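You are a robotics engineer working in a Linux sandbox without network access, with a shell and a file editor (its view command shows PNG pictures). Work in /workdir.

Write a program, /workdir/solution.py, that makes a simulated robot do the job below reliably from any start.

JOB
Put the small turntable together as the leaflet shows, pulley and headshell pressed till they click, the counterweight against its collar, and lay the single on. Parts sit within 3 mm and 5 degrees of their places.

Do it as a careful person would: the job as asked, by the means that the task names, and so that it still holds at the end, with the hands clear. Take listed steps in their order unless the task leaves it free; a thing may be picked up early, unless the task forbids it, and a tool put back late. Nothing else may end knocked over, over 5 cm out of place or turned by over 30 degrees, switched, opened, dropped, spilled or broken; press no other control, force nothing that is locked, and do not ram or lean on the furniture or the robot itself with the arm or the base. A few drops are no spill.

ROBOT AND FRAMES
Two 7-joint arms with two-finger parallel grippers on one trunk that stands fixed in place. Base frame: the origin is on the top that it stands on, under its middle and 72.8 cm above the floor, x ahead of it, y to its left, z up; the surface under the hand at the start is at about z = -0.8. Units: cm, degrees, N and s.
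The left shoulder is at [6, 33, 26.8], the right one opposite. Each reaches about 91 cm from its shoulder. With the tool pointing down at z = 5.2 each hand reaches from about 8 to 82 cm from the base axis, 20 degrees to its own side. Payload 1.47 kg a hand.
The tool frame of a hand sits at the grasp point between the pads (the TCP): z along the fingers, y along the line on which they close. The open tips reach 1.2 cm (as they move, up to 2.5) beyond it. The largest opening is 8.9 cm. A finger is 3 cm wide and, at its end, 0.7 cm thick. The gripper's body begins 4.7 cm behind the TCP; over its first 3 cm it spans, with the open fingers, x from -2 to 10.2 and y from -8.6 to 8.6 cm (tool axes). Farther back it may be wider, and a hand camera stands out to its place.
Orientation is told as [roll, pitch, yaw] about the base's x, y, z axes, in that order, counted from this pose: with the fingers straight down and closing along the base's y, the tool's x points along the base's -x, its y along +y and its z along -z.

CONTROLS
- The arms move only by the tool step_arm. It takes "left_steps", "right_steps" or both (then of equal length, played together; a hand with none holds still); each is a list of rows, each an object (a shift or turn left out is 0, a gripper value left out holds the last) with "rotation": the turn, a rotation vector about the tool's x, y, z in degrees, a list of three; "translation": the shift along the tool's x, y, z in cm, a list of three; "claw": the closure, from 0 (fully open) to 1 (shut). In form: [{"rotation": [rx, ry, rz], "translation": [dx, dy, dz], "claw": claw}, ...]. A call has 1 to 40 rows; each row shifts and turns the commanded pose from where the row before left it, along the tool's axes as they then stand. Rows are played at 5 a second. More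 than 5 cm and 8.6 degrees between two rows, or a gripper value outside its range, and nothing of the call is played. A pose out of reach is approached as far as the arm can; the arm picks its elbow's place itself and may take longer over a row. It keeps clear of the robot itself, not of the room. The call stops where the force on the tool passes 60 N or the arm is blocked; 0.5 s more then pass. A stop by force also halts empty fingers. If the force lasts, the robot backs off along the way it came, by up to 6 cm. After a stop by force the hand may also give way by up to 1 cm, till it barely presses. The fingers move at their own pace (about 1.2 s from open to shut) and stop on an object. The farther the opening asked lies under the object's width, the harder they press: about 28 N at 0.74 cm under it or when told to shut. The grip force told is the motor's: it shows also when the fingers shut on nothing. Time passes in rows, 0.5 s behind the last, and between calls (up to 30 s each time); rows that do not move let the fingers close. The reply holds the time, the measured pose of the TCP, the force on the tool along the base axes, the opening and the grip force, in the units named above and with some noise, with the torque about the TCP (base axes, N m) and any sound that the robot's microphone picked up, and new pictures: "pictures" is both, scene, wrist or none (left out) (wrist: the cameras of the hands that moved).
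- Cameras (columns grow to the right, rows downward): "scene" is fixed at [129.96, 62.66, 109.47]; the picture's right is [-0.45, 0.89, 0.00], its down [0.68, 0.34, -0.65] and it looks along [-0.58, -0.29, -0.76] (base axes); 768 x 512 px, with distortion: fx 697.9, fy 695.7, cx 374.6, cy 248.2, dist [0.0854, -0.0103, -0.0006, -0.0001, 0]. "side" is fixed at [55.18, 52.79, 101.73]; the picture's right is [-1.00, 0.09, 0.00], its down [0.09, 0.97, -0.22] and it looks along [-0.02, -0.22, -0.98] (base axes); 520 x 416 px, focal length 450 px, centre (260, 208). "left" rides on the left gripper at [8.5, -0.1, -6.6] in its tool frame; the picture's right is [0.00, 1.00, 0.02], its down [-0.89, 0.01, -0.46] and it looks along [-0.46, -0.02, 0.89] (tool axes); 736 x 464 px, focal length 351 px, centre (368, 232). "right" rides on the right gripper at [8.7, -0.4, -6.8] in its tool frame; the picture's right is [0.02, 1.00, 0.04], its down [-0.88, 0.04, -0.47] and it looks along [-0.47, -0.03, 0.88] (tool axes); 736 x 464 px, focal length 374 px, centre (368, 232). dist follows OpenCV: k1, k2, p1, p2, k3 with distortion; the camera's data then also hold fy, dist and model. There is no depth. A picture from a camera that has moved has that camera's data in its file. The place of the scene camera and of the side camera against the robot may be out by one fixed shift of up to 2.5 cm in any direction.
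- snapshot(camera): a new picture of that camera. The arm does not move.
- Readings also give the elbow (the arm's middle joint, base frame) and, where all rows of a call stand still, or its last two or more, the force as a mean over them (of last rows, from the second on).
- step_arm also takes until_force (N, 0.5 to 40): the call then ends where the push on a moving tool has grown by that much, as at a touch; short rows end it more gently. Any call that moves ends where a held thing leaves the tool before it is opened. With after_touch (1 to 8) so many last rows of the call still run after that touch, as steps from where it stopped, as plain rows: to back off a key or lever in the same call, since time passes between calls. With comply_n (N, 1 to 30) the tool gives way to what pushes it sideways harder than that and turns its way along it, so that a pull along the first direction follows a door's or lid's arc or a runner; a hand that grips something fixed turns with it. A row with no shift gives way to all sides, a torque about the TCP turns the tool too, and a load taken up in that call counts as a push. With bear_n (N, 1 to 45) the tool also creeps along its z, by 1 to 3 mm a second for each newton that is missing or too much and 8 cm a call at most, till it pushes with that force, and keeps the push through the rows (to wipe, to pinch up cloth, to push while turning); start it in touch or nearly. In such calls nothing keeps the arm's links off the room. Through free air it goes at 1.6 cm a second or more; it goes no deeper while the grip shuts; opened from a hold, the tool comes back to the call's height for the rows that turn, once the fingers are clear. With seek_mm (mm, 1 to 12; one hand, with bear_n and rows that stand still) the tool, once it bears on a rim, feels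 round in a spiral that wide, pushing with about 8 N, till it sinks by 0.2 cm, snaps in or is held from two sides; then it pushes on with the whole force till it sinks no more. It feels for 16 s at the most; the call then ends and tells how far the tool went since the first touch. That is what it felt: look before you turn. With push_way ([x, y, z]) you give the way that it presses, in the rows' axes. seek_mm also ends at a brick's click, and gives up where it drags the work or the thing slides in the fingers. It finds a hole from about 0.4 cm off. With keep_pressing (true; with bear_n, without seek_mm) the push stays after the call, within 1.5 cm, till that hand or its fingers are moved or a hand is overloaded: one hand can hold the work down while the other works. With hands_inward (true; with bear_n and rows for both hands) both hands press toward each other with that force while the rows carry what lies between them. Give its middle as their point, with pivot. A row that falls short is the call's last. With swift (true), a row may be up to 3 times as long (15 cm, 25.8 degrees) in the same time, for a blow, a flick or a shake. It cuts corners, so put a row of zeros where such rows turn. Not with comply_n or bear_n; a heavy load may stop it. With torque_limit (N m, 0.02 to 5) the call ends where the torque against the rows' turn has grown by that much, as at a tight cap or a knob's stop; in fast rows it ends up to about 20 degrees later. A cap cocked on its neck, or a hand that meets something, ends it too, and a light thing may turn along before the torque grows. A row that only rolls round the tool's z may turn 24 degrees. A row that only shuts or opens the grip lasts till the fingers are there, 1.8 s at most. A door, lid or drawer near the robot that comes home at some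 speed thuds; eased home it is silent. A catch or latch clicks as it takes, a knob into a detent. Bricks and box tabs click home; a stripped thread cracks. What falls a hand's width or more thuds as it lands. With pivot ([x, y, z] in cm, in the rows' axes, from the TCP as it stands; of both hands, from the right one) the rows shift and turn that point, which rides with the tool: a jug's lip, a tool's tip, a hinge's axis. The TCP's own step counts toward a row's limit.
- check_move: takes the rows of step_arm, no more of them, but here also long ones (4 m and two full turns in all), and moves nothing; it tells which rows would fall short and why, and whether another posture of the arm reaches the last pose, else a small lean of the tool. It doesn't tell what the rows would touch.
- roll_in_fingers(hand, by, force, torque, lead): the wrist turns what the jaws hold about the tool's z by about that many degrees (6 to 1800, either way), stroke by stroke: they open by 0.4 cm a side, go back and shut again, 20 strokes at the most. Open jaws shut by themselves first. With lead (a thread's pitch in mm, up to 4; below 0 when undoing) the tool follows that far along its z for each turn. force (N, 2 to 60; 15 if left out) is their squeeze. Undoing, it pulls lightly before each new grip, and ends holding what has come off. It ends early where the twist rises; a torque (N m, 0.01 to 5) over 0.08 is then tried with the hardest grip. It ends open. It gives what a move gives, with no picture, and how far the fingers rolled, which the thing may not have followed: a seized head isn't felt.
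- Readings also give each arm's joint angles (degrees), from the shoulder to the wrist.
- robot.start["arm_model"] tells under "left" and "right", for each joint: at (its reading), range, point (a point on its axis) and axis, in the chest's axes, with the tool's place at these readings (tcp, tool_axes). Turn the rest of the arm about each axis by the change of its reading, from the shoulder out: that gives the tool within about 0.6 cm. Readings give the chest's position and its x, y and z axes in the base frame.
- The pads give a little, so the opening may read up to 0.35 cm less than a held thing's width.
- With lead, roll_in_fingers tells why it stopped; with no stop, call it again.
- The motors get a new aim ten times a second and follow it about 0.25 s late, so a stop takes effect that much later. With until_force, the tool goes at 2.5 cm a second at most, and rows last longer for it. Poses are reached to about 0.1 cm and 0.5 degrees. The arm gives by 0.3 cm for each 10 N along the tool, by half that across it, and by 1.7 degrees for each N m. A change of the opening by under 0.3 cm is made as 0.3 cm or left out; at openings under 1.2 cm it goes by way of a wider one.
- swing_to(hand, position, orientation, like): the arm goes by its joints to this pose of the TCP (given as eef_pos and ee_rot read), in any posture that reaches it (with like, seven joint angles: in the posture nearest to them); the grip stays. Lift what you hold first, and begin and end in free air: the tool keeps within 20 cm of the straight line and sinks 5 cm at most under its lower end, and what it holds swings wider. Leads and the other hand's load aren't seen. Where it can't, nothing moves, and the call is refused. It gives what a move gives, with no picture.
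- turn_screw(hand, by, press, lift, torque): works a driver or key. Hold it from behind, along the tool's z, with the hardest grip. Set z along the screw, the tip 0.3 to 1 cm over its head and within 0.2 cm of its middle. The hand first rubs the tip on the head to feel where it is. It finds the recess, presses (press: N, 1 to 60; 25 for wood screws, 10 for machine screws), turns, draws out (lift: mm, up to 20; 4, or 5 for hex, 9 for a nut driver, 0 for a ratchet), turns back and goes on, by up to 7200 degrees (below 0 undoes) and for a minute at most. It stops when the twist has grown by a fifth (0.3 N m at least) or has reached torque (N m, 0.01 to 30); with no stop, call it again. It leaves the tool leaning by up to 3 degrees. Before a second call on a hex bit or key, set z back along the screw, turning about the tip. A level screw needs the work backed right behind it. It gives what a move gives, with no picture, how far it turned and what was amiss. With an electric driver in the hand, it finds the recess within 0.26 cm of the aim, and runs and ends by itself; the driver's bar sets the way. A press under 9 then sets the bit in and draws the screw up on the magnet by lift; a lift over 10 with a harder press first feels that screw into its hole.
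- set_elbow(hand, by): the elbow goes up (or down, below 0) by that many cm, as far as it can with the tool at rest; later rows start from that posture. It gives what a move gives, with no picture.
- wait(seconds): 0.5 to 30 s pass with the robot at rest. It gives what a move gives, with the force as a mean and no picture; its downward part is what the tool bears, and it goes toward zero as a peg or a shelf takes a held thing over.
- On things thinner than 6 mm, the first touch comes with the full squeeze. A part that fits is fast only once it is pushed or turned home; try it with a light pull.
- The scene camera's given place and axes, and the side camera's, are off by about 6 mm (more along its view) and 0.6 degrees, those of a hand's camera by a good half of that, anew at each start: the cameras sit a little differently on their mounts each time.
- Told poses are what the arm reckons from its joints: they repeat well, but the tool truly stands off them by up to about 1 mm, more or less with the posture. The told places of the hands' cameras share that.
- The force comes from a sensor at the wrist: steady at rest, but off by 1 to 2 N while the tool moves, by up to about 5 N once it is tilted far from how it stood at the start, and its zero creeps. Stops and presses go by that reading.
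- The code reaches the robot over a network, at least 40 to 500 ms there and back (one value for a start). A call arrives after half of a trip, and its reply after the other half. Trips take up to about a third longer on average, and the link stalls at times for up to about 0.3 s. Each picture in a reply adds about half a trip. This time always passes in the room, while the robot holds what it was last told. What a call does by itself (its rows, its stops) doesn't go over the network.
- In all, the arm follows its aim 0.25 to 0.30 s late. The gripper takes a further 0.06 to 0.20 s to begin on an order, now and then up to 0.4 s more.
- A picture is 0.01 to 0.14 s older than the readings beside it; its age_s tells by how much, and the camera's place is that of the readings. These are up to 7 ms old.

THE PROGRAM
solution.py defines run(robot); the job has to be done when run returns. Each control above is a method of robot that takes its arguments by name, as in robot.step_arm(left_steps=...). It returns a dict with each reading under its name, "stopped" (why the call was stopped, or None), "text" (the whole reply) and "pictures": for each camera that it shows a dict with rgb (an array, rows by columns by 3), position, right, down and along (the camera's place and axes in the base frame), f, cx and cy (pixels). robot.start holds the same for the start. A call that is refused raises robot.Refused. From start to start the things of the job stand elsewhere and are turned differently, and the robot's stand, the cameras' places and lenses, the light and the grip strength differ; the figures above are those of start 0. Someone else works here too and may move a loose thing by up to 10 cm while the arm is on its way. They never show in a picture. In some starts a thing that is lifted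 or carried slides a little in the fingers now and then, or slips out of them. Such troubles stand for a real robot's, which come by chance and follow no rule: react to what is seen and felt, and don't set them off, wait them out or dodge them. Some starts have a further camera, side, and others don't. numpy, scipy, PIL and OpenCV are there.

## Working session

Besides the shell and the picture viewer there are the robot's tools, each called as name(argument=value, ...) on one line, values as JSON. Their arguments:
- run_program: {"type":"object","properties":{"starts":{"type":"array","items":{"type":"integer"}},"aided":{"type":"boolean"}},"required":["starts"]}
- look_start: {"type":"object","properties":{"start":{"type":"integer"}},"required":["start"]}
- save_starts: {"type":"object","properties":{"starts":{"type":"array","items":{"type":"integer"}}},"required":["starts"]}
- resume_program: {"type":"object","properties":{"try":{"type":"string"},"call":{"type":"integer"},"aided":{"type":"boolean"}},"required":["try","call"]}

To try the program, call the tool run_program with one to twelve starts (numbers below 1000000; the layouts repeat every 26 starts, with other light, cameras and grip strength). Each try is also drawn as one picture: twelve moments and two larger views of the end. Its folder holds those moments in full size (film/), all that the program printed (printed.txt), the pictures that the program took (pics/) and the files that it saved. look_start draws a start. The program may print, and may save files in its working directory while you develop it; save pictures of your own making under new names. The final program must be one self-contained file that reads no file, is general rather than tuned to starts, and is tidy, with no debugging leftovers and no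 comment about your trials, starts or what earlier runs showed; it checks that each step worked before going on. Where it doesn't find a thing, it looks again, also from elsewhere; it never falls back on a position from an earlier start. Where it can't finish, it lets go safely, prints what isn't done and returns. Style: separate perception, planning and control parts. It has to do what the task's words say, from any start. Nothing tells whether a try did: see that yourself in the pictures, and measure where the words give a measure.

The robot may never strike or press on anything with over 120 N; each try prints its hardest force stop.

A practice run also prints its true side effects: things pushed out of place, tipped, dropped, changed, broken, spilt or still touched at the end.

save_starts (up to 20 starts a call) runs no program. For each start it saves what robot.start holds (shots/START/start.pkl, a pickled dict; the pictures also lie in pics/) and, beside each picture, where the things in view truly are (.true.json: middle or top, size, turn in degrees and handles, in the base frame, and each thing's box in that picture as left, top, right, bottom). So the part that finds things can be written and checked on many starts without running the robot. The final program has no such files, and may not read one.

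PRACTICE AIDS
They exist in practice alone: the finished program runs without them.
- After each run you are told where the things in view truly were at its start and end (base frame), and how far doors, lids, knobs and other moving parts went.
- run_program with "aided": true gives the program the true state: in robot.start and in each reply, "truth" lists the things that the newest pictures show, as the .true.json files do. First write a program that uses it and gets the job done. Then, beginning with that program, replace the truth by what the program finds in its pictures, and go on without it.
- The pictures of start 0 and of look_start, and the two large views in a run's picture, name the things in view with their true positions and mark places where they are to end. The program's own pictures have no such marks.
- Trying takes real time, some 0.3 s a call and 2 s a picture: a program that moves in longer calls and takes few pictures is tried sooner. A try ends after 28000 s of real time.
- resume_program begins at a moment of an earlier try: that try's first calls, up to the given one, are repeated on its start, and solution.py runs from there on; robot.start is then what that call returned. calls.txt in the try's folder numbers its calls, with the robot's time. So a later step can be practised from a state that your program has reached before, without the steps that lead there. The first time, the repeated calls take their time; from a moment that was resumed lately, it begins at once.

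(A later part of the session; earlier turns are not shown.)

run_program(starts=[1], aided=true)

```text
start 1: the program ran to its end; ended at 241 s after 199 calls; force stops 0; side effects: none; picture: runs/005_start1/film.png
truly, at the start (base frame, cm): turntable plinth middle [54.4, 13.3, 5.2], turned -170.0 degrees; idler wheel middle [26.5, 29.2, 0.8], turned 129.0 degrees; platter hub middle [78.4, 32.4, 2.9], turned 0.0 degrees; teal platter middle [30.1, 14.4, 3.0], turned 53.0 degrees; tone arm middle [18.1, 19.2, 4.4], turned 180.0 degrees; counterweight middle [43.5, 29.3, 1.5], turned 180.0 degrees; centre adaptor middle [56.2, 29.6, 1.0], turned 62.0 degrees; vinyl single middle [80.1, 14.1, 2.9], turned 169.0 degrees; motor pulley middle [47.6, 31.4, 1.0], turned -2.0 degrees; headshell middle [33.1, 28.2, 1.4], turned 24.0 degrees; leaflet middle [50.4, -13.3, 12.7], turned 171.0 degrees; red work board middle [54.3, 18.0, 2.7], turned 180.0 degrees
truly, at the end (base frame, cm): turntable plinth middle [54.3, 13.2, 5.2], turned -170.0 degrees; idler wheel middle [60.7, 16.8, 6.7], turned 169.0 degrees; platter hub middle [57.7, 13.8, 7.1], turned 31.0 degrees; teal platter middle [30.1, 14.4, 3.0], turned 53.0 degrees; tone arm middle [45.4, 9.3, 8.6], turned -170.0 degrees; counterweight middle [46.5, 3.0, 9.5], turned -170.0 degrees; centre adaptor middle [56.2, 29.6, 1.0], turned 62.0 degrees; vinyl single middle [80.1, 14.1, 2.9], turned 169.0 degrees; motor pulley middle [62.3, 18.4, 6.6], turned 37.0 degrees; headshell middle [43.1, 18.3, 9.4], turned -170.0 degrees; red work board middle [54.3, 18.0, 2.7], turned 180.0 degrees; leaflet middle [50.4, -13.3, 12.7], turned 171.0 degrees
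41,-58] 
left to go 0.11561069567218055
  #184 227.5 l step_ 1  p[43.89,18.1,11.01] r[0.1,0.2,100.0] F[-1.0,4.2,-0.5] M[0.17,0.0,-0.03] w1.57 g27.7 q[46,-1,-25,140,-1,42,-58] 
left to go 0.10576618846256307
  #185 228.3 l step_ 1  p[43.88,18.07,10.94] r[0.1,0.1,100.0] F[-1.3,6.7,0.4] M[0.1,0.06,-0.06] w1.57 g27.3 q[46,-1,-25,140,0,41,-58] 
left to go 0.07790084195918043
  #186 229.1 l step_ 1  p[43.88,18.07,10.94] r[0.1,0.1,100.0] F[-1.5,6.7,0.1] M[0.09,0.03,-0.05] w1.57 g28.0 q[46,-1,-25,140,0,41,-58] 
left to go 0.07790084195918043
  #187 229.9 l step_ 1  p[43.89,18.06,10.94] r[0.2,0.1,100.0] F[-1.9,8.6,0.8] M[0.09,0.03,-0.09] w1.57 g27.7 q[46,-1,-25,140,0,42,-58] 
left to go 0.06633367531616483
  #188 230.7 l step_ 1  p[43.9,18.04,10.95] r[0.2,0.1,100.0] F[-2.6,10.1,1.2] M[0.11,0.01,-0.1] w1.57 g28.1 q[46,-1,-25,140,0,42,-58] 
left to go 0.0449183691763372
  #189 231.5 l step_ 1  p[43.94,18.0,10.94] r[0.2,0.1,100.0] F[-2.7,10.1,1.3] M[0.12,0.01,-0.11] w1.57 g28.1 q[46,-1,-25,140,0,42,-58] 
left to go -0.0013539296829140016
  #190 232.3 l step_ 1  p[43.94,17.9,10.93] r[0.2,0.0,100.1] F[-3.3,10.1,1.2] M[0.06,0.05,-0.14] w1.57 g27.9 q[46,-1,-25,139,0,42,-58] 
left to go -0.09987527981019477
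  #191 233.1 l step_ 1  p[43.93,17.88,10.93] r[0.0,0.1,100.2] F[-3.0,10.0,1.1] M[0.11,0.05,-0.12] w1.57 g27.9 q[46,-1,-24,140,-1,41,-58] 
left to go -0.11786342851920571
  #192 233.9 l step_ 1  p[43.92,17.79,10.95] r[0.0,0.0,100.3] F[-3.9,10.6,1.6] M[0.1,0.03,-0.07] w1.57 g28.1 q[46,-1,-24,140,0,41,-58] 
left to go -0.2048067151418873
  #193 234.7 l step_ 1  p[43.9,17.7,10.95] r[0.0,0.0,100.4] F[-3.7,10.4,1.5] M[0.13,0.06,-0.04] w1.57 g28.0 q[46,-1,-24,139,-1,42,-57] 
left to go -0.2900418714799511
  #194 235.5 l step_ 1  p[43.89,17.6,10.93] r[0.0,-0.1,100.4] F[-3.8,10.8,1.7] M[0.13,0.06,-0.01] w1.57 g28.0 q[46,-1,-24,139,-1,42,-57] 
left to go -0.3868514590354173
  #195 236.3 l step_ 1  p[43.9,17.56,10.91] r[0.1,-0.1,100.4] F[-5.4,10.5,2.1] M[0.21,0.08,-0.02] w1.57 g27.7 q[46,-1,-24,139,0,42,-57] 
left to go -0.42798120560484854
TRUTH headshell [43.1, 18.3, 9.3] -170.0 91
TRUTH plinth [54.3, 13.2, 5.2] -170.0 0
  #197 238.7 l step_ 1  p[43.89,17.57,10.92] r[0.1,-0.2,100.4] F[0.0,0.2,0.0] M[-0.04,-0.03,0.01] w2.55 g0.1 q[46,-1,-24,139,-1,42,-57] 
  #198 240.4 l step_ 6  p[44.07,17.02,16.05] r[-0.4,0.5,100.3] F[-0.1,0.0,0.0] M[-0.02,-0.04,0.01] w2.55 g0.0 q[46,-7,-23,136,-3,50,-54] 
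TRUTH headshell [43.1, 18.3, 9.4] -170.0 90
seat [43.63 19.42  9.75] 0.15380726433828085
```

```bash
cd /workdir; grep -v "^  #\|^left to go" runs/005_start1/printed.txt | cut -c1-110; echo; grep -n -A3 "until_force" runs/005_start1/printed.txt | sed 's/ r\[[^]]*\]//; s/ q\[[^]]*\]//' | cut -c1-260; grep -i "click\|sound" runs/005_start1/printed.txt | cut -c1-300;  awk '/===== pulley/,/===== idler/' runs/005_start1/printed.txt | grep "^  #" | tail -16 | sed 's/ r\[[^]]*\]//; s/ q\[[^]]*\]//; s/ M\[[^]]*\]//'
```

```text
===== pulley
pick cost 2.878946095637575 0 0 0.7173631191253662
seen [47.53 31.32  0.26] [-0.01  0.01  1.  ] 0.7447189561022954
TRUTH pulley [47.6, 31.4, 1.0] -2.0 0
held [0.02 0.04 2.72]
place cost 1.1764174285350475 210
support 0.7075201132251745
held [-0.01 -0.01  2.73] [ 0.01  0.   -1.  ]
inhand world [62.36 18.53  8.6 ]
TRUTH pulley [62.4, 18.6, 8.7] 38.0 0
carrier [54.3  13.24  0.28] -170.14923551447137
TRUTH pulley [62.4, 18.4, 6.6] 37.0 0
TRUTH plinth [54.4, 13.3, 5.2] -170.0 0
TRUTH pulley [62.4, 18.4, 6.6] 37.0 0
seat [62.32 18.36  6.59] 0.6811019536253065
===== idler
pick cost 4.780375770986035 119 0 0.7681047916412354
seen [26.49 29.2   0.33] [0.02 0.02 1.  ] 0.9160858056209905
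TRUTH idler [26.5, 29.2, 0.8] 129.0 0
held [ 0.62 -0.02  2.83]
place cost 0.09034481648116534 210
support 0.8198300902767606
held [ 0.62 -0.01  2.84] [-0.27  0.01 -0.96]
inhand world [60.71 16.78  8.82]
TRUTH idler [60.8, 16.9, 8.8] 169.0 1
carrier [54.34 13.2   0.3 ] -170.08077157792323
TRUTH idler [60.8, 16.8, 6.7] 169.0 1
TRUTH plinth [54.4, 13.3, 5.2] -170.0 0
TRUTH idler [60.8, 16.8, 6.7] 168.0 0
seat [60.74 16.73  6.7 ] 0.6782425389117969
===== hub
pick cost 0.20000910078479164 1 0 2.9673662185668945
seen [78.32 32.28  1.69] [0.02 0.   1.  ] 0.73443747712753
TRUTH hub [78.4, 32.4, 2.9] 0.0 0
held [-0.56  0.02  1.72]
place cost 0.14722127004118601 200
support 0.7238953360098385
held [-0.59 -0.01  1.69] [ 0.2   0.   -0.98]
inhand world [57.8  13.79  9.14]
TRUTH hub [57.9, 13.9, 9.5] 30.0 1
carrier [54.31 13.24  0.25] -170.11234730360596
TRUTH hub [57.9, 14.0, 8.5] 30.0 0
TRUTH plinth [54.4, 13.3, 5.2] -170.0 0
TRUTH hub [57.9, 13.9, 7.1] 30.0 0
seat [57.77 13.84  6.65] 0.4489623287665463
===== tone arm
pick cost 1.5759615559778055 1 0 0.05013775825500488
seen [18.05 15.21  2.83] [0. 0. 1.] 0.813641771842403
TRUTH tone arm [18.1, 19.2, 4.4] 180.0 90
held [-0.64 -0.02  3.01]
place cost 0.7573734639744332 0
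support 0.7459238667164779
held [-0.71 -0.02  2.98] [ 0.16 -0.   -0.99]
inhand world [46.05  5.49 11.51]
TRUTH tone arm [45.4, 9.6, 11.6] -170.0 90
carrier [54.34 13.21  0.25] -170.03691039563856
TRUTH tone arm [45.4, 9.5, 8.6] -170.0 90
TRUTH plinth [54.4, 13.3, 5.2] -170.0 0
TRUTH tone arm [45.4, 9.5, 8.6] -170.0 90
seat [46.07  5.46  8.56] 0.6283393619909715
===== counterweight
pick cost 4.5389744808657895 0 0 0.032285451889038086
seen [43.43 29.21  1.49] [-0.   -1.   -0.01] 0.7795419546393452
TRUTH counterweight [43.5, 29.3, 1.5] 180.0 90
held [ 0.42 -0.    1.95]
place cost 0.4443953910295705 350
support 0.8281234050795679
held [ 0.4  -0.03  1.95] [-1.   -0.    0.01]
inhand world [47.14 -0.16  9.54]
TRUTH counterweight [47.2, 0.0, 9.6] -170.0 91
carrier [46.07  5.48  7.07] 99.87734074704007
TRUTH counterweight [46.4, 3.6, 9.8] -171.0 92
TRUTH plinth [54.3, 13.5, 5.2] -171.0 0
TRUTH counterweight [46.3, 3.5, 9.5] -171.0 90
seat [46.48  3.12  9.47] 0.06950556169294803
===== headshell
pick cost 3.4360581644501647 0 0 0.023232460021972656
seen [31.56 29.82  1.44] [-0.01  0.01  1.  ] 0.7755753625495517
TRUTH headshell [33.1, 28.2, 1.4] 24.0 90
held [1.18 0.02 1.49]
place cost 0.08461039133370368 0
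support 0.6582326638492831
held [1.12 0.01 1.5 ] [ 0.01 -0.   -1.  ]
inhand world [43.39 20.97  9.56]
TRUTH headshell [42.8, 20.3, 9.3] -170.0 91
carrier [45.87  5.83  7.14] 99.37747755075834
TRUTH headshell [43.1, 18.3, 9.3] -170.0 91
TRUTH plinth [54.3, 13.2, 5.2] -170.0 0
TRUTH headshell [43.1, 18.3, 9.4] -170.0 90
seat [43.63 19.42  9.75] 0.15380726433828085

28:  #21 31.9 l step_ 19 {'until_force': 5} p[62.32,18.3,9.49] F[-0.6,0.3,0.4] M[-0.02,-0.05,0.01] w1.4 g27.7 stopped in row 10 (left hand): the force on the tool changed by as much as was asked; the commanded pose now lies on the row's line, as far along as t
29-  #22 33.0 l step_ 3  p[62.32,18.3,9.49] F[-0.5,0.6,0.3] M[-0.04,-0.03,0.02] w1.4 g27.6 
30-left to go 0.8742001098266652
31-  #23 33.9 l step_ 1  p[62.33,18.3,9.49] F[-1.1,0.6,2.4] M[-0.03,0.02,0.01] w1.4 g28.1 
--
92:  #61 75.8 l step_ 20 {'until_force': 5} p[60.94,16.85,9.11] F[0.4,-0.1,0.5] M[0.01,0.02,0.0] w2.97 g28.2 stopped in row 20 (left hand): the force on the tool changed by as much as was asked; the commanded pose now lies on the row's line, as far along as th
93-  #62 77.0 l step_ 3  p[60.94,16.85,9.11] F[0.2,-0.1,0.2] M[0.01,-0.01,0.01] w2.97 g27.4 
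94-left to go 0.013957979308222098
95-TRUTH idler [60.8, 16.8, 6.7] 169.0 1
--
128:  #87 109.0 l step_ 24 {'until_force': 5} p[58.08,14.02,9.07] F[0.1,0.5,0.7] M[-0.08,-0.03,0.0] w5.14 g27.3 stopped in row 10 (left hand): the force on the tool changed by as much as was asked; the commanded pose now lies on the row's line, as far along as
129-  #88 110.2 l step_ 3  p[57.98,13.98,9.03] F[-0.3,0.1,-0.5] M[-0.06,-0.02,0.0] w5.14 g27.2 
130-left to go 1.4119607395658773
131-TRUTH hub [57.9, 14.0, 8.5] 30.0 0
--
164:  #113 142.9 l step_ 28 {'until_force': 5} p[46.05,5.67,10.18] F[0.6,-2.4,2.9] M[0.16,0.04,-0.01] w2.2 g27.7 
165-  #114 144.1 l step_ 3  p[46.05,5.67,10.16] F[0.5,-2.4,2.8] M[0.15,0.02,0.0] w2.2 g28.1 
166-left to go 0.04601790113104151
167-TRUTH tone arm [45.4, 9.5, 8.6] -170.0 90
--
201:  #140 178.4 l step_ 33 {'until_force': 5} p[46.86,2.76,11.44] F[0.5,-1.3,-0.4] M[0.01,-0.03,0.01] w2.34 g28.5 stopped in row 32 (left hand): the force on the tool changed by as much as was asked; the commanded pose now lies on the row's line, as far along
202-  #141 179.6 l step_ 3  p[46.94,2.79,11.43] F[-0.7,-1.1,-0.2] M[0.01,-0.03,0.02] w2.34 g27.8 
203-left to go 0.022944857395286847
204-  #142 180.4 l step_ 1  p[46.92,2.8,11.44] F[0.5,-2.5,0.0] M[-0.05,0.02,0.03] w2.34 g28.1 
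--
265:  #180 223.9 l step_ 17 {'until_force': 5} p[43.85,18.14,10.92] F[0.3,-0.3,-1.1] M[0.15,0.05,0.03] w1.57 g28.1 heard: snap | stopped in row 16 (left hand): the force on the tool changed by as much as was asked; the commanded pose now lies on the row's line
266-  #181 225.1 l step_ 3  p[43.87,18.11,10.97] F[0.2,0.4,-1.0] M[0.04,0.02,0.01] w1.57 g27.8 
267-left to go 0.1190342208158039
268-  #182 225.9 l step_ 1  p[43.87,18.11,10.97] F[-0.1,0.5,-1.0] M[0.02,-0.02,0.01] w1.57 g27.2 
  #23 33.9 l step_ 1  p[62.33,18.3,9.49] F[-1.1,0.6,2.4] w1.4 g28.1 
  #24 34.6 l step_ 1  p[62.33,18.3,9.49] F[-1.2,0.4,3.0] w1.4 g28.2 
  #25 35.5 l step_ 1  p[62.33,18.3,9.49] F[-1.8,0.4,4.4] w1.4 g27.8 
  #26 36.2 l step_ 1  p[62.33,18.3,9.49] F[-3.0,1.0,5.9] w1.4 g28.3 
  #27 37.0 l step_ 1  p[62.33,18.29,9.49] F[-4.0,1.0,7.9] w1.4 g28.1 
  #28 37.8 l step_ 1  p[62.33,18.29,9.49] F[-5.0,1.3,9.3] w1.4 g28.1 
  #29 38.6 l step_ 1  p[62.33,18.3,9.49] F[-5.0,1.4,9.5] w1.4 g28.2 
  #30 39.5 l step_ 1  p[62.33,18.3,9.49] F[-5.9,1.8,11.3] w1.4 g27.7 
  #31 40.3 l step_ 1  p[62.33,18.3,9.48] F[-5.1,2.2,12.3] w1.4 g27.7 
  #32 41.1 l step_ 1  p[62.34,18.29,9.48] F[-8.1,2.2,14.6] w1.4 g28.2 
  #33 41.9 l step_ 1  p[62.34,18.3,9.48] F[-8.0,2.1,14.5] w1.4 g28.1 
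  #34 42.7 l step_ 1  p[62.31,18.33,8.61] F[0.7,0.1,2.6] w1.4 g28.2 heard: snap
  #35 43.5 l step_ 1  p[62.34,18.32,8.57] F[-0.7,0.7,3.1] w1.4 g27.6 
  #36 44.3 l step_ 1  p[62.34,18.32,8.57] F[-1.5,0.9,4.9] w1.4 g28.1 
  #38 46.0 l step_ 1  p[62.33,18.32,8.56] F[0.0,0.0,0.3] w2.42 g0.1 
  #39 47.8 l step_ 6  p[62.34,18.28,13.39] F[-0.4,-0.1,-0.2] w2.42 g0.1 
```

View /workdir/runs/005_start1/film.png

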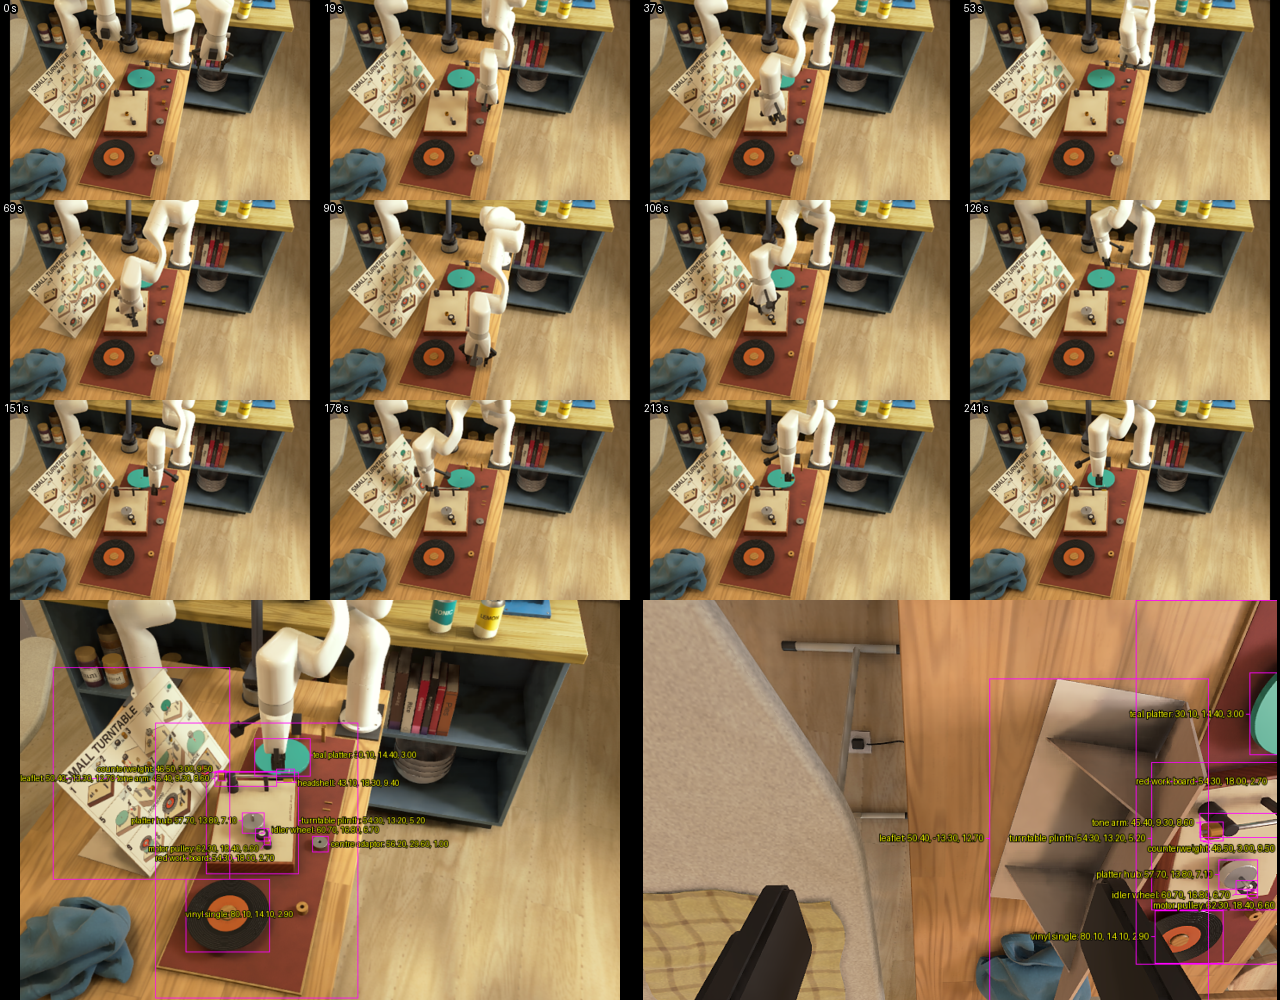

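```bash
cd /workdir && ls && cat build.sh && wc -l src/*.py dev/*.py
```

```text
build.sh
dev
mont.py
pics
runs
shots
solution.py
src
start0
tbl.py
#!/bin/bash
cd /workdir; cat src/[0-9]*.py > dev/lib.py; cat src/[0-9]*.py "$@" > solution.py
    98 src/00_head.py
   143 src/10_solids.py
   137 src/12_models.py
   256 src/20_vision.py
   175 src/40_kinematics.py
    72 src/45_grasps.py
    84 src/60_arm.py
    33 dev/base0.py
    21 dev/base1.py
    34 dev/dbg.py
    21 dev/e1.py
    51 dev/e2.py
    65 dev/e3.py
    31 dev/kin0.py
   965 dev/lib.py
    25 dev/rect.py
    41 dev/viz.py
  2252 total
```

```bash
cd /workdir && cat src/00_head.py src/10_solids.py src/12_models.py
```

```text
"""Assembles the small turntable in the order of its leaflet and lays the single on.

Lengths are in cm, angles in degrees, forces in N; poses are 4 x 4 matrices in the base frame.
The file has five parts: geometry, models, perception, planning and control.
"""

from dataclasses import dataclass, field
from functools import lru_cache
from itertools import combinations, product

import cv2
import numpy as np
from scipy.optimize import least_squares
from scipy.spatial.transform import Rotation

# ======================================================================================
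# Geometry
# ======================================================================================

X, Y, Z = np.eye(3)


def unit(v):
    v = np.asarray(v, float)
    return v / np.maximum(np.linalg.norm(v, axis=-1, keepdims=True), 1e-12)


def pose(rotation=None, position=(0, 0, 0)):
    result = np.eye(4)
    if rotation is not None:
        result[:3, :3] = rotation
    result[:3, 3] = position
    return result


def shift(vector):
    return pose(None, vector)


def rotation_of(vector):
    """Rotation matrix of a rotation vector in degrees."""
    return cv2.Rodrigues(np.radians(np.asarray(vector, float)))[0]


def vector_of(rotation):
    """Rotation vector in degrees of a rotation matrix or pose."""
    return Rotation.from_matrix(rotation[:3, :3]).as_rotvec(degrees=True)


def turn(axis, angle, about=(0, 0, 0)):
    rotation = rotation_of(unit(axis) * angle)
    return pose(rotation, about - rotation @ about)


def inverse(frame):
    return pose(frame[:3, :3].T, -frame[:3, :3].T @ frame[:3, 3])


def carry(frame, points):
    """Points given in a frame, expressed in that frame's parent."""
    return np.asarray(points, float) @ frame[:3, :3].T + frame[:3, 3]


def heading(vector):
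    return np.degrees(np.arctan2(vector[1], vector[0]))


def toward(angle):
    return np.array([np.cos(np.radians(angle)), np.sin(np.radians(angle)), 0.0])


def wrapped(angle):
    return (angle + 180) % 360 - 180


def angle_between(a, b):
    return np.degrees(np.arccos(np.clip(unit(a) @ unit(b), -1, 1)))


def aligning(a, b, about=(0, 0, 0)):
    """The shortest turn that takes direction a to direction b."""
    axis = np.cross(a, b)
    if np.linalg.norm(axis) < 1e-9:
        axis = np.cross(a, Y if abs(unit(a)[1]) < 0.9 else X)
    return turn(axis, angle_between(a, b), about)


def between(start, end, share):
    """The pose at a share of the straight way from start to end."""
    rotation = rotation_of(share * vector_of(end @ inverse(start))) @ start[:3, :3]
    return pose(rotation, start[:3, 3] + share * (end[:3, 3] - start[:3, 3]))


def separation(a, b):
    """Distance and angle between two poses."""
    return np.linalg.norm(a[:3, 3] - b[:3, 3]), np.linalg.norm(vector_of(inverse(a) @ b))


# ======================================================================================
# Models: the parts, their holders and the hand, made of blocks and rods
# ======================================================================================


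class Solid:
    """A convex piece of a body. Its rim points each lie between two faces."""

    CREASE_WEIGHT = 0.25

    def __init__(self, frame, half, paint, bevel, traced):
        self.frame, self.unframe = frame, inverse(frame)
        self.half, self.paint, self.bevel, self.traced = np.array(half), paint, bevel, traced
        self.reach = np.linalg.norm(self.half)
        self.rim = self.face_a = self.face_b = None

    def outline(self, eye):
        """Edge points seen from the eye, their outward normals and their weights."""
        sight = eye - self.rim
        sees_a = (sight * self.face_a).sum(1) > self.bevel
        sees_b = (sight * self.face_b).sum(1) > self.bevel
        seen = sees_a | sees_b
        crease = (sees_a & sees_b)[seen, None]
        face_a, face_b = self.face_a[seen], self.face_b[seen]
        normals = unit(np.cross(np.cross(face_a, face_b), sight[seen]))
        corner = unit(face_a + face_b)
        normals *= np.sign((normals * np.where(crease, face_a, corner)).sum(1))[:, None]
        points = self.rim[seen] + self.bevel * np.where(crease, corner, normals)
        return points, normals, np.where(crease[:, 0], self.CREASE_WEIGHT, 1.0)

    @staticmethod
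    def _slab(start, rays, half):
        rays = np.where(np.abs(rays) < 1e-9, 1e-9, rays)
        a, b = (-half - start) / rays, (half - start) / rays
        return np.minimum(a, b), np.maximum(a, b)

    @staticmethod
    def _spread(half_length):
        count = int(np.clip(half_length / 0.07, 2, 12 + 2 * half_length))
        return (2 * (np.arange(count) + 0.5) / count - 1) * half_length


class Block(Solid):
    def __init__(self, low, high, paint, bevel=0.0, traced=True, frame=None):
        low, high = np.minimum(low, high), np.maximum(low, high)
        frame = (np.eye(4) if frame is None else frame) @ shift((low + high) / 2)
        super().__init__(frame, (high - low) / 2, paint, bevel, traced)
        core, axes, rows = self.half - bevel, np.eye(3), []
        for along, sign_a, sign_b in product(range(3), (-1, 1), (-1, 1)):
            a, b = sign_a * axes[along - 2], sign_b * axes[along - 1]
            rows += [((a + b) * core + s * axes[along], a, b) for s in self._spread(core[along])]
        self.rim, self.face_a, self.face_b = np.array(rows).transpose(1, 0, 2)

    def entry(self, eye, rays):
        """How far along each ray the solid begins (infinite for a miss)."""
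        near, far = self._slab(eye, rays, self.half)
        near, far = near.max(1), far.min(1)
        return np.where((near < far) & (near > 0), near, np.inf)

    def distance(self, points):
        over = np.abs(points) - self.half
        return np.linalg.norm(np.maximum(over, 0), axis=1) + np.minimum(over.max(1), 0)


class Rod(Solid):
    def __init__(self, base, axis, span, radius, paint, bevel=0.04, traced=True):
        frame = shift(base + np.mean(span) * axis) @ aligning(Z, axis)
        super().__init__(frame, (radius, radius, (span[1] - span[0]) / 2), paint, bevel, traced)
        self.radius = radius
        angles = self._spread(np.pi * radius) / radius
        if radius > 0.5:
            angles = np.r_[angles, angles + np.pi / len(angles)]
        out = np.tile(np.c_[np.cos(angles), np.sin(angles), 0 * angles], (2, 1))
        cap = np.repeat([Z, -Z], len(angles), axis=0)
        self.rim, self.face_a, self.face_b = (out + cap) * (self.half - bevel), out, cap

    def outline(self, eye):
        points, normals, weights = super().outline(eye)
        away = np.hypot(*eye[:2])
        if away <= self.radius or self.half[2] < 0.1:
            return points, normals, weights
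        spread = np.degrees(np.arccos(self.radius / away))
        heights = self._spread(self.half[2] - self.bevel)
        sides = np.repeat([toward(heading(eye) + s * spread) for s in (-1, 1)], len(heights), 0)
        flanks = sides * self.radius + np.outer(np.tile(heights, 2), Z)
        return np.r_[points, flanks], np.r_[normals, sides], np.r_[weights, np.ones(len(sides))]

    def entry(self, eye, rays):
        near, far = self._slab(eye[2], rays[:, 2], self.half[2])
        a = np.maximum((rays[:, :2] ** 2).sum(1), 1e-12)
        b = rays[:, :2] @ eye[:2]
        square = b * b - a * (eye[:2] @ eye[:2] - self.radius ** 2)
        root = np.sqrt(np.maximum(square, 0))
        near, far = np.maximum(near, (-b - root) / a), np.minimum(far, (-b + root) / a)
        return np.where((square > 0) & (near < far) & (near > 0), near, np.inf)

    def distance(self, points):
        over = np.c_[np.hypot(points[:, 0], points[:, 1]), np.abs(points[:, 2])] - self.half[1:]
        return np.linalg.norm(np.maximum(over, 0), axis=1) + np.minimum(over.max(1), 0)


class Spot(Rod):
    """A round mark on a face: a label or the mouth of a hole."""

    def __init__(self, centre, normal, radius, paint):
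        super().__init__(np.array(centre, float), normal, (0, 0.002 / radius), radius, paint, 0)

    def outline(self, eye):
        front = (self.face_b[:, 2] > 0) & (unit(eye)[2] > 0.2)
        points, out = self.rim[front], self.face_a[front]
        normals = unit(np.cross(np.cross(Z, out), eye - points))
        return points, normals, np.ones(len(points))


@dataclass
class Body:
    """A rigid thing at a pose."""

    name: str
    solids: tuple
    frame: np.ndarray = field(default_factory=pose)

    @property
    def position(self):
        return self.frame[:3, 3]

    @property
    def up(self):
        return self.frame[:3, 2]

    @property
    def middle(self):
        """The centre of its main solid."""
        return carry(self.frame, self.solids[0].frame[:3, 3])

    def at(self, frame):
        return Body(self.name, self.solids, frame)

    def distance(self, points):
        local = carry(inverse(self.frame), points)
        return np.min([s.distance(carry(s.unframe, local)) for s in self.solids], axis=0)


ORIGIN = np.zeros(3)

# Seats in the plinth's frame, whose origin lies under its middle.
DECK = 4.2
BEARING = np.array([-3.5, 0.0, 5.6])
IDLER_POST = np.array([-6.91, -2.39, 5.9])
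MOTOR = np.array([-8.77, -3.69, 5.6])
ARM_POST = np.array([9.5, 6.2, 6.8])
ARM_REST = np.array([9.5, -2.8, 0.0])

# The tone arm's frame: origin under its pivot, x along the tube toward the headshell.
TUBE = np.array([0.0, 0.0, 2.4])
COLLAR_FACE, STUB_END, TUBE_END, PLUG_END = -1.6, -4.0, 11.2, 12.0

# The hub's frame has its origin under its disc; the headshell's lies in its socket's mouth.
HUB_HEIGHT, SHAFT_LENGTH, SPINDLE_TOP = 1.6, 1.5, 3.7
PLATTER_HEIGHT = 1.0
HEADSHELL_FOOT = -1.25

# Holders in the board's frame, whose origin lies in the middle of its top.
BOARD_HALF, BOARD_HEIGHT = np.array([39.0, 15.0]), 0.9
PLATTER_STAND = np.array([-24.2, -3.8, 2.2])
SINGLE_STAND = np.array([25.8, -3.8, 2.5])
ARM_STAND = np.array([-36.2, -2.9, 2.6])
HUB_STAND = np.array([20.45, 11.2, 1.6])
CRADLE = np.array([-10.9, 11.2, 0.0])
STAND_RADIUS = 3.0


def post(top, radius, paint, foot=DECK, **options):
    return Rod(top, Z, (foot - top[2], 0), radius, paint, **options)


SOLIDS = {
    "plinth": (
        Block((-13, -9.5, 4.1), (13, 9.5, DECK), "cream"),
        Block((-13.5, -10, 0), (13.5, 10, 4.1), "wood", traced=False),
        post(BEARING, 0.9, "brass"),
        Spot(BEARING, Z, 0.43, "hole"),
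        post(IDLER_POST, 0.6, "steel"),
        Rod(IDLER_POST, Z, (-0.2, 1.1), 0.25, "steel", 0.12),
        post(MOTOR, 1.0, "black"),
        Rod(MOTOR, Z, (-0.2, 1.0), 0.2, "steel", 0.1),
        post(ARM_POST, 1.4, "black", DECK - 0.15, bevel=0.15),
        Rod(ARM_POST, Z, (-0.2, 1.9), 0.4, "steel", 0.15),
        Block(ARM_REST + (-0.5, -0.5, DECK), ARM_REST + (0.5, 0.5, 8.2), "black"),
        Block(ARM_REST + (-0.9, -0.5, 8.0), ARM_REST + (0.9, 0.5, 9.8), "black", traced=False),
    ),
    "pulley": (Rod(ORIGIN, Z, (0, 1.4), 0.7, "brass", 0.1),),
    "idler": (
        Rod(ORIGIN, Z, (0, 1.0), 1.5, "black", 0.08),
        Spot(Z, Z, 0.8, "white"),
        Spot(Z, Z, 0.26, "hole"),
    ),
    "hub": (
        Rod(ORIGIN, Z, (0, HUB_HEIGHT), 2.6, "steel", 0.08),
        Rod(ORIGIN, Z, (1.3, SPINDLE_TOP), 0.35, "steel", 0.2),
        Rod(ORIGIN, Z, (-SHAFT_LENGTH, 0.2), 0.4, "steel", 0.1),
    ),
    "platter": (
        Rod(ORIGIN, Z, (0, PLATTER_HEIGHT), 7.5, "teal", 0.08),
        Spot(PLATTER_HEIGHT * Z, Z, 0.38, "hole"),
    ),
    "tone arm": (
        Rod(ORIGIN, Z, (0, 3.0), 1.1, "black", 0.1),
        Rod(TUBE, X, (0, TUBE_END), 0.4, "steel"),
        Rod(TUBE, X, (TUBE_END - 0.2, PLUG_END), 0.25, "brass", 0.1),
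        Rod(TUBE, X, (COLLAR_FACE, 0), 0.6, "black"),
        Rod(TUBE, X, (STUB_END, 0), 0.35, "steel", 0.1),
    ),
    "counterweight": (
        Rod(ORIGIN, Z, (-0.8, 0.8), 1.2, "brass", 0.08),
        Spot(0.8 * Z, Z, 0.39, "hole"),
        Spot(-0.8 * Z, -Z, 0.39, "hole"),
    ),
    "headshell": (
        Block((1.0, -0.79, 0.07), (4.16, 0.79, 0.33), "black"),
        Rod(ORIGIN, X, (0, 1.2), 0.55, "black"),
        Block((1.68, -0.7, HEADSHELL_FOOT), (3.88, 0.7, 0.07), "yellow", 0.05),
        Rod(np.array([3.0, 0.75, 0.22]), unit((0, 0.75, 0.16)), (0, 0.8), 0.11, "steel"),
        Rod(np.array([3.0, 1.5, 0.38]), unit((0, 0.6, 0.42)), (0, 0.75), 0.11, "steel"),
    ),
    "adaptor": (
        Rod(ORIGIN, Z, (0, 1.4), 1.85, "steel", 0.08),
        Spot(1.4 * Z, Z, 0.39, "hole"),
    ),
    "single": (
        Rod(ORIGIN, Z, (0, 0.18), 8.75, "black"),
        Spot(0.18 * Z, Z, 4.33, "orange"),
        Spot(0.18 * Z, Z, 1.9, "hole"),
    ),
    "board": (
        Block((*-BOARD_HALF + 0.4, -0.05), (*BOARD_HALF - 0.4, 0), "red"),
        Block((*-BOARD_HALF, -BOARD_HEIGHT), (*BOARD_HALF, -0.06), "wood", traced=False),
        post(PLATTER_STAND, STAND_RADIUS, "wood", 0, traced=False),
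        post(SINGLE_STAND, STAND_RADIUS, "wood", 0, traced=False),
        Rod(SINGLE_STAND, Z, (0, 0.6), 1.8, "wood"),
        post(ARM_STAND, 1.4, "wood", 0),
        Rod(ARM_STAND, Z, (0, 1.9), 0.4, "wood", traced=False),
        Block(ARM_STAND + (-0.9, 8.3, -2.6), ARM_STAND + (0.9, 9.3, 3.0), "wood", traced=False),
        post(HUB_STAND, 1.3, "wood", 0),
        Block(CRADLE + (-1.5, -1.1, 0), CRADLE + (-1.1, 1.1, 0.55), "wood"),
        Block(CRADLE + (1.1, -1.1, 0), CRADLE + (1.5, 1.1, 0.55), "wood"),
    ),
}


def model(name, frame):
    return Body(name, SOLIDS[name], frame)


MAX_OPENING = 8.89


def tip_reach(opening):
    """How far the fingertips stand beyond the TCP; they swing on 5.5 cm links."""
    return np.sqrt(5.5 ** 2 - (opening / 2 - 0.9) ** 2) - 3.0


@lru_cache(maxsize=None)
def hand_solids(opening):
    """The fingers (first six), then the knuckles, housing and camera, in the tool frame."""
    pad, tip = opening / 2, tip_reach(opening)
    knuckle = np.interp(opening, (0, 2.2, 5.3, MAX_OPENING), (5.1, 6.15, 7.5, 8.6))
    knuckle_z = np.interp(opening, (0, 2.2, 5.3, MAX_OPENING), (-4.0, -4.3, -5.1, -6.5))
    pieces = [((-1.5, pad, tip - 3.9), (1.5, pad + 0.65, tip)),
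              ((-1.0, pad + 0.6, tip - 3.9), (1.0, pad + 1.35, tip - 1.15)),
              ((-1.7, pad + 0.3, -5.0), (1.7, pad + 1.8, tip - 3.9)),
              ((-1.5, pad + 1.5, -6.0), (1.5, pad + 3.0, tip - 5.4)),
              ((-1.0, 3.0, -8.0), (1.0, knuckle, knuckle_z))]
    boxes = [(np.multiply(low, (1, side, 1)), np.multiply(high, (1, side, 1)))
             for low, high in pieces for side in (-1, 1)]
    boxes += [((-2.4, -5.15, -15), (3.9, 5.15, -4.7)), ((-5.8, -2.2, -15), (-2.0, 2.2, -7.8)),
              ((6.8, -2.6, -10.5), (12.0, 2.6, -5.6)), ((3.5, -1.0, -13), (8.0, 1.0, -9.0))]
    return tuple(Block(low, high, "black", traced=False) for low, high in boxes)
```

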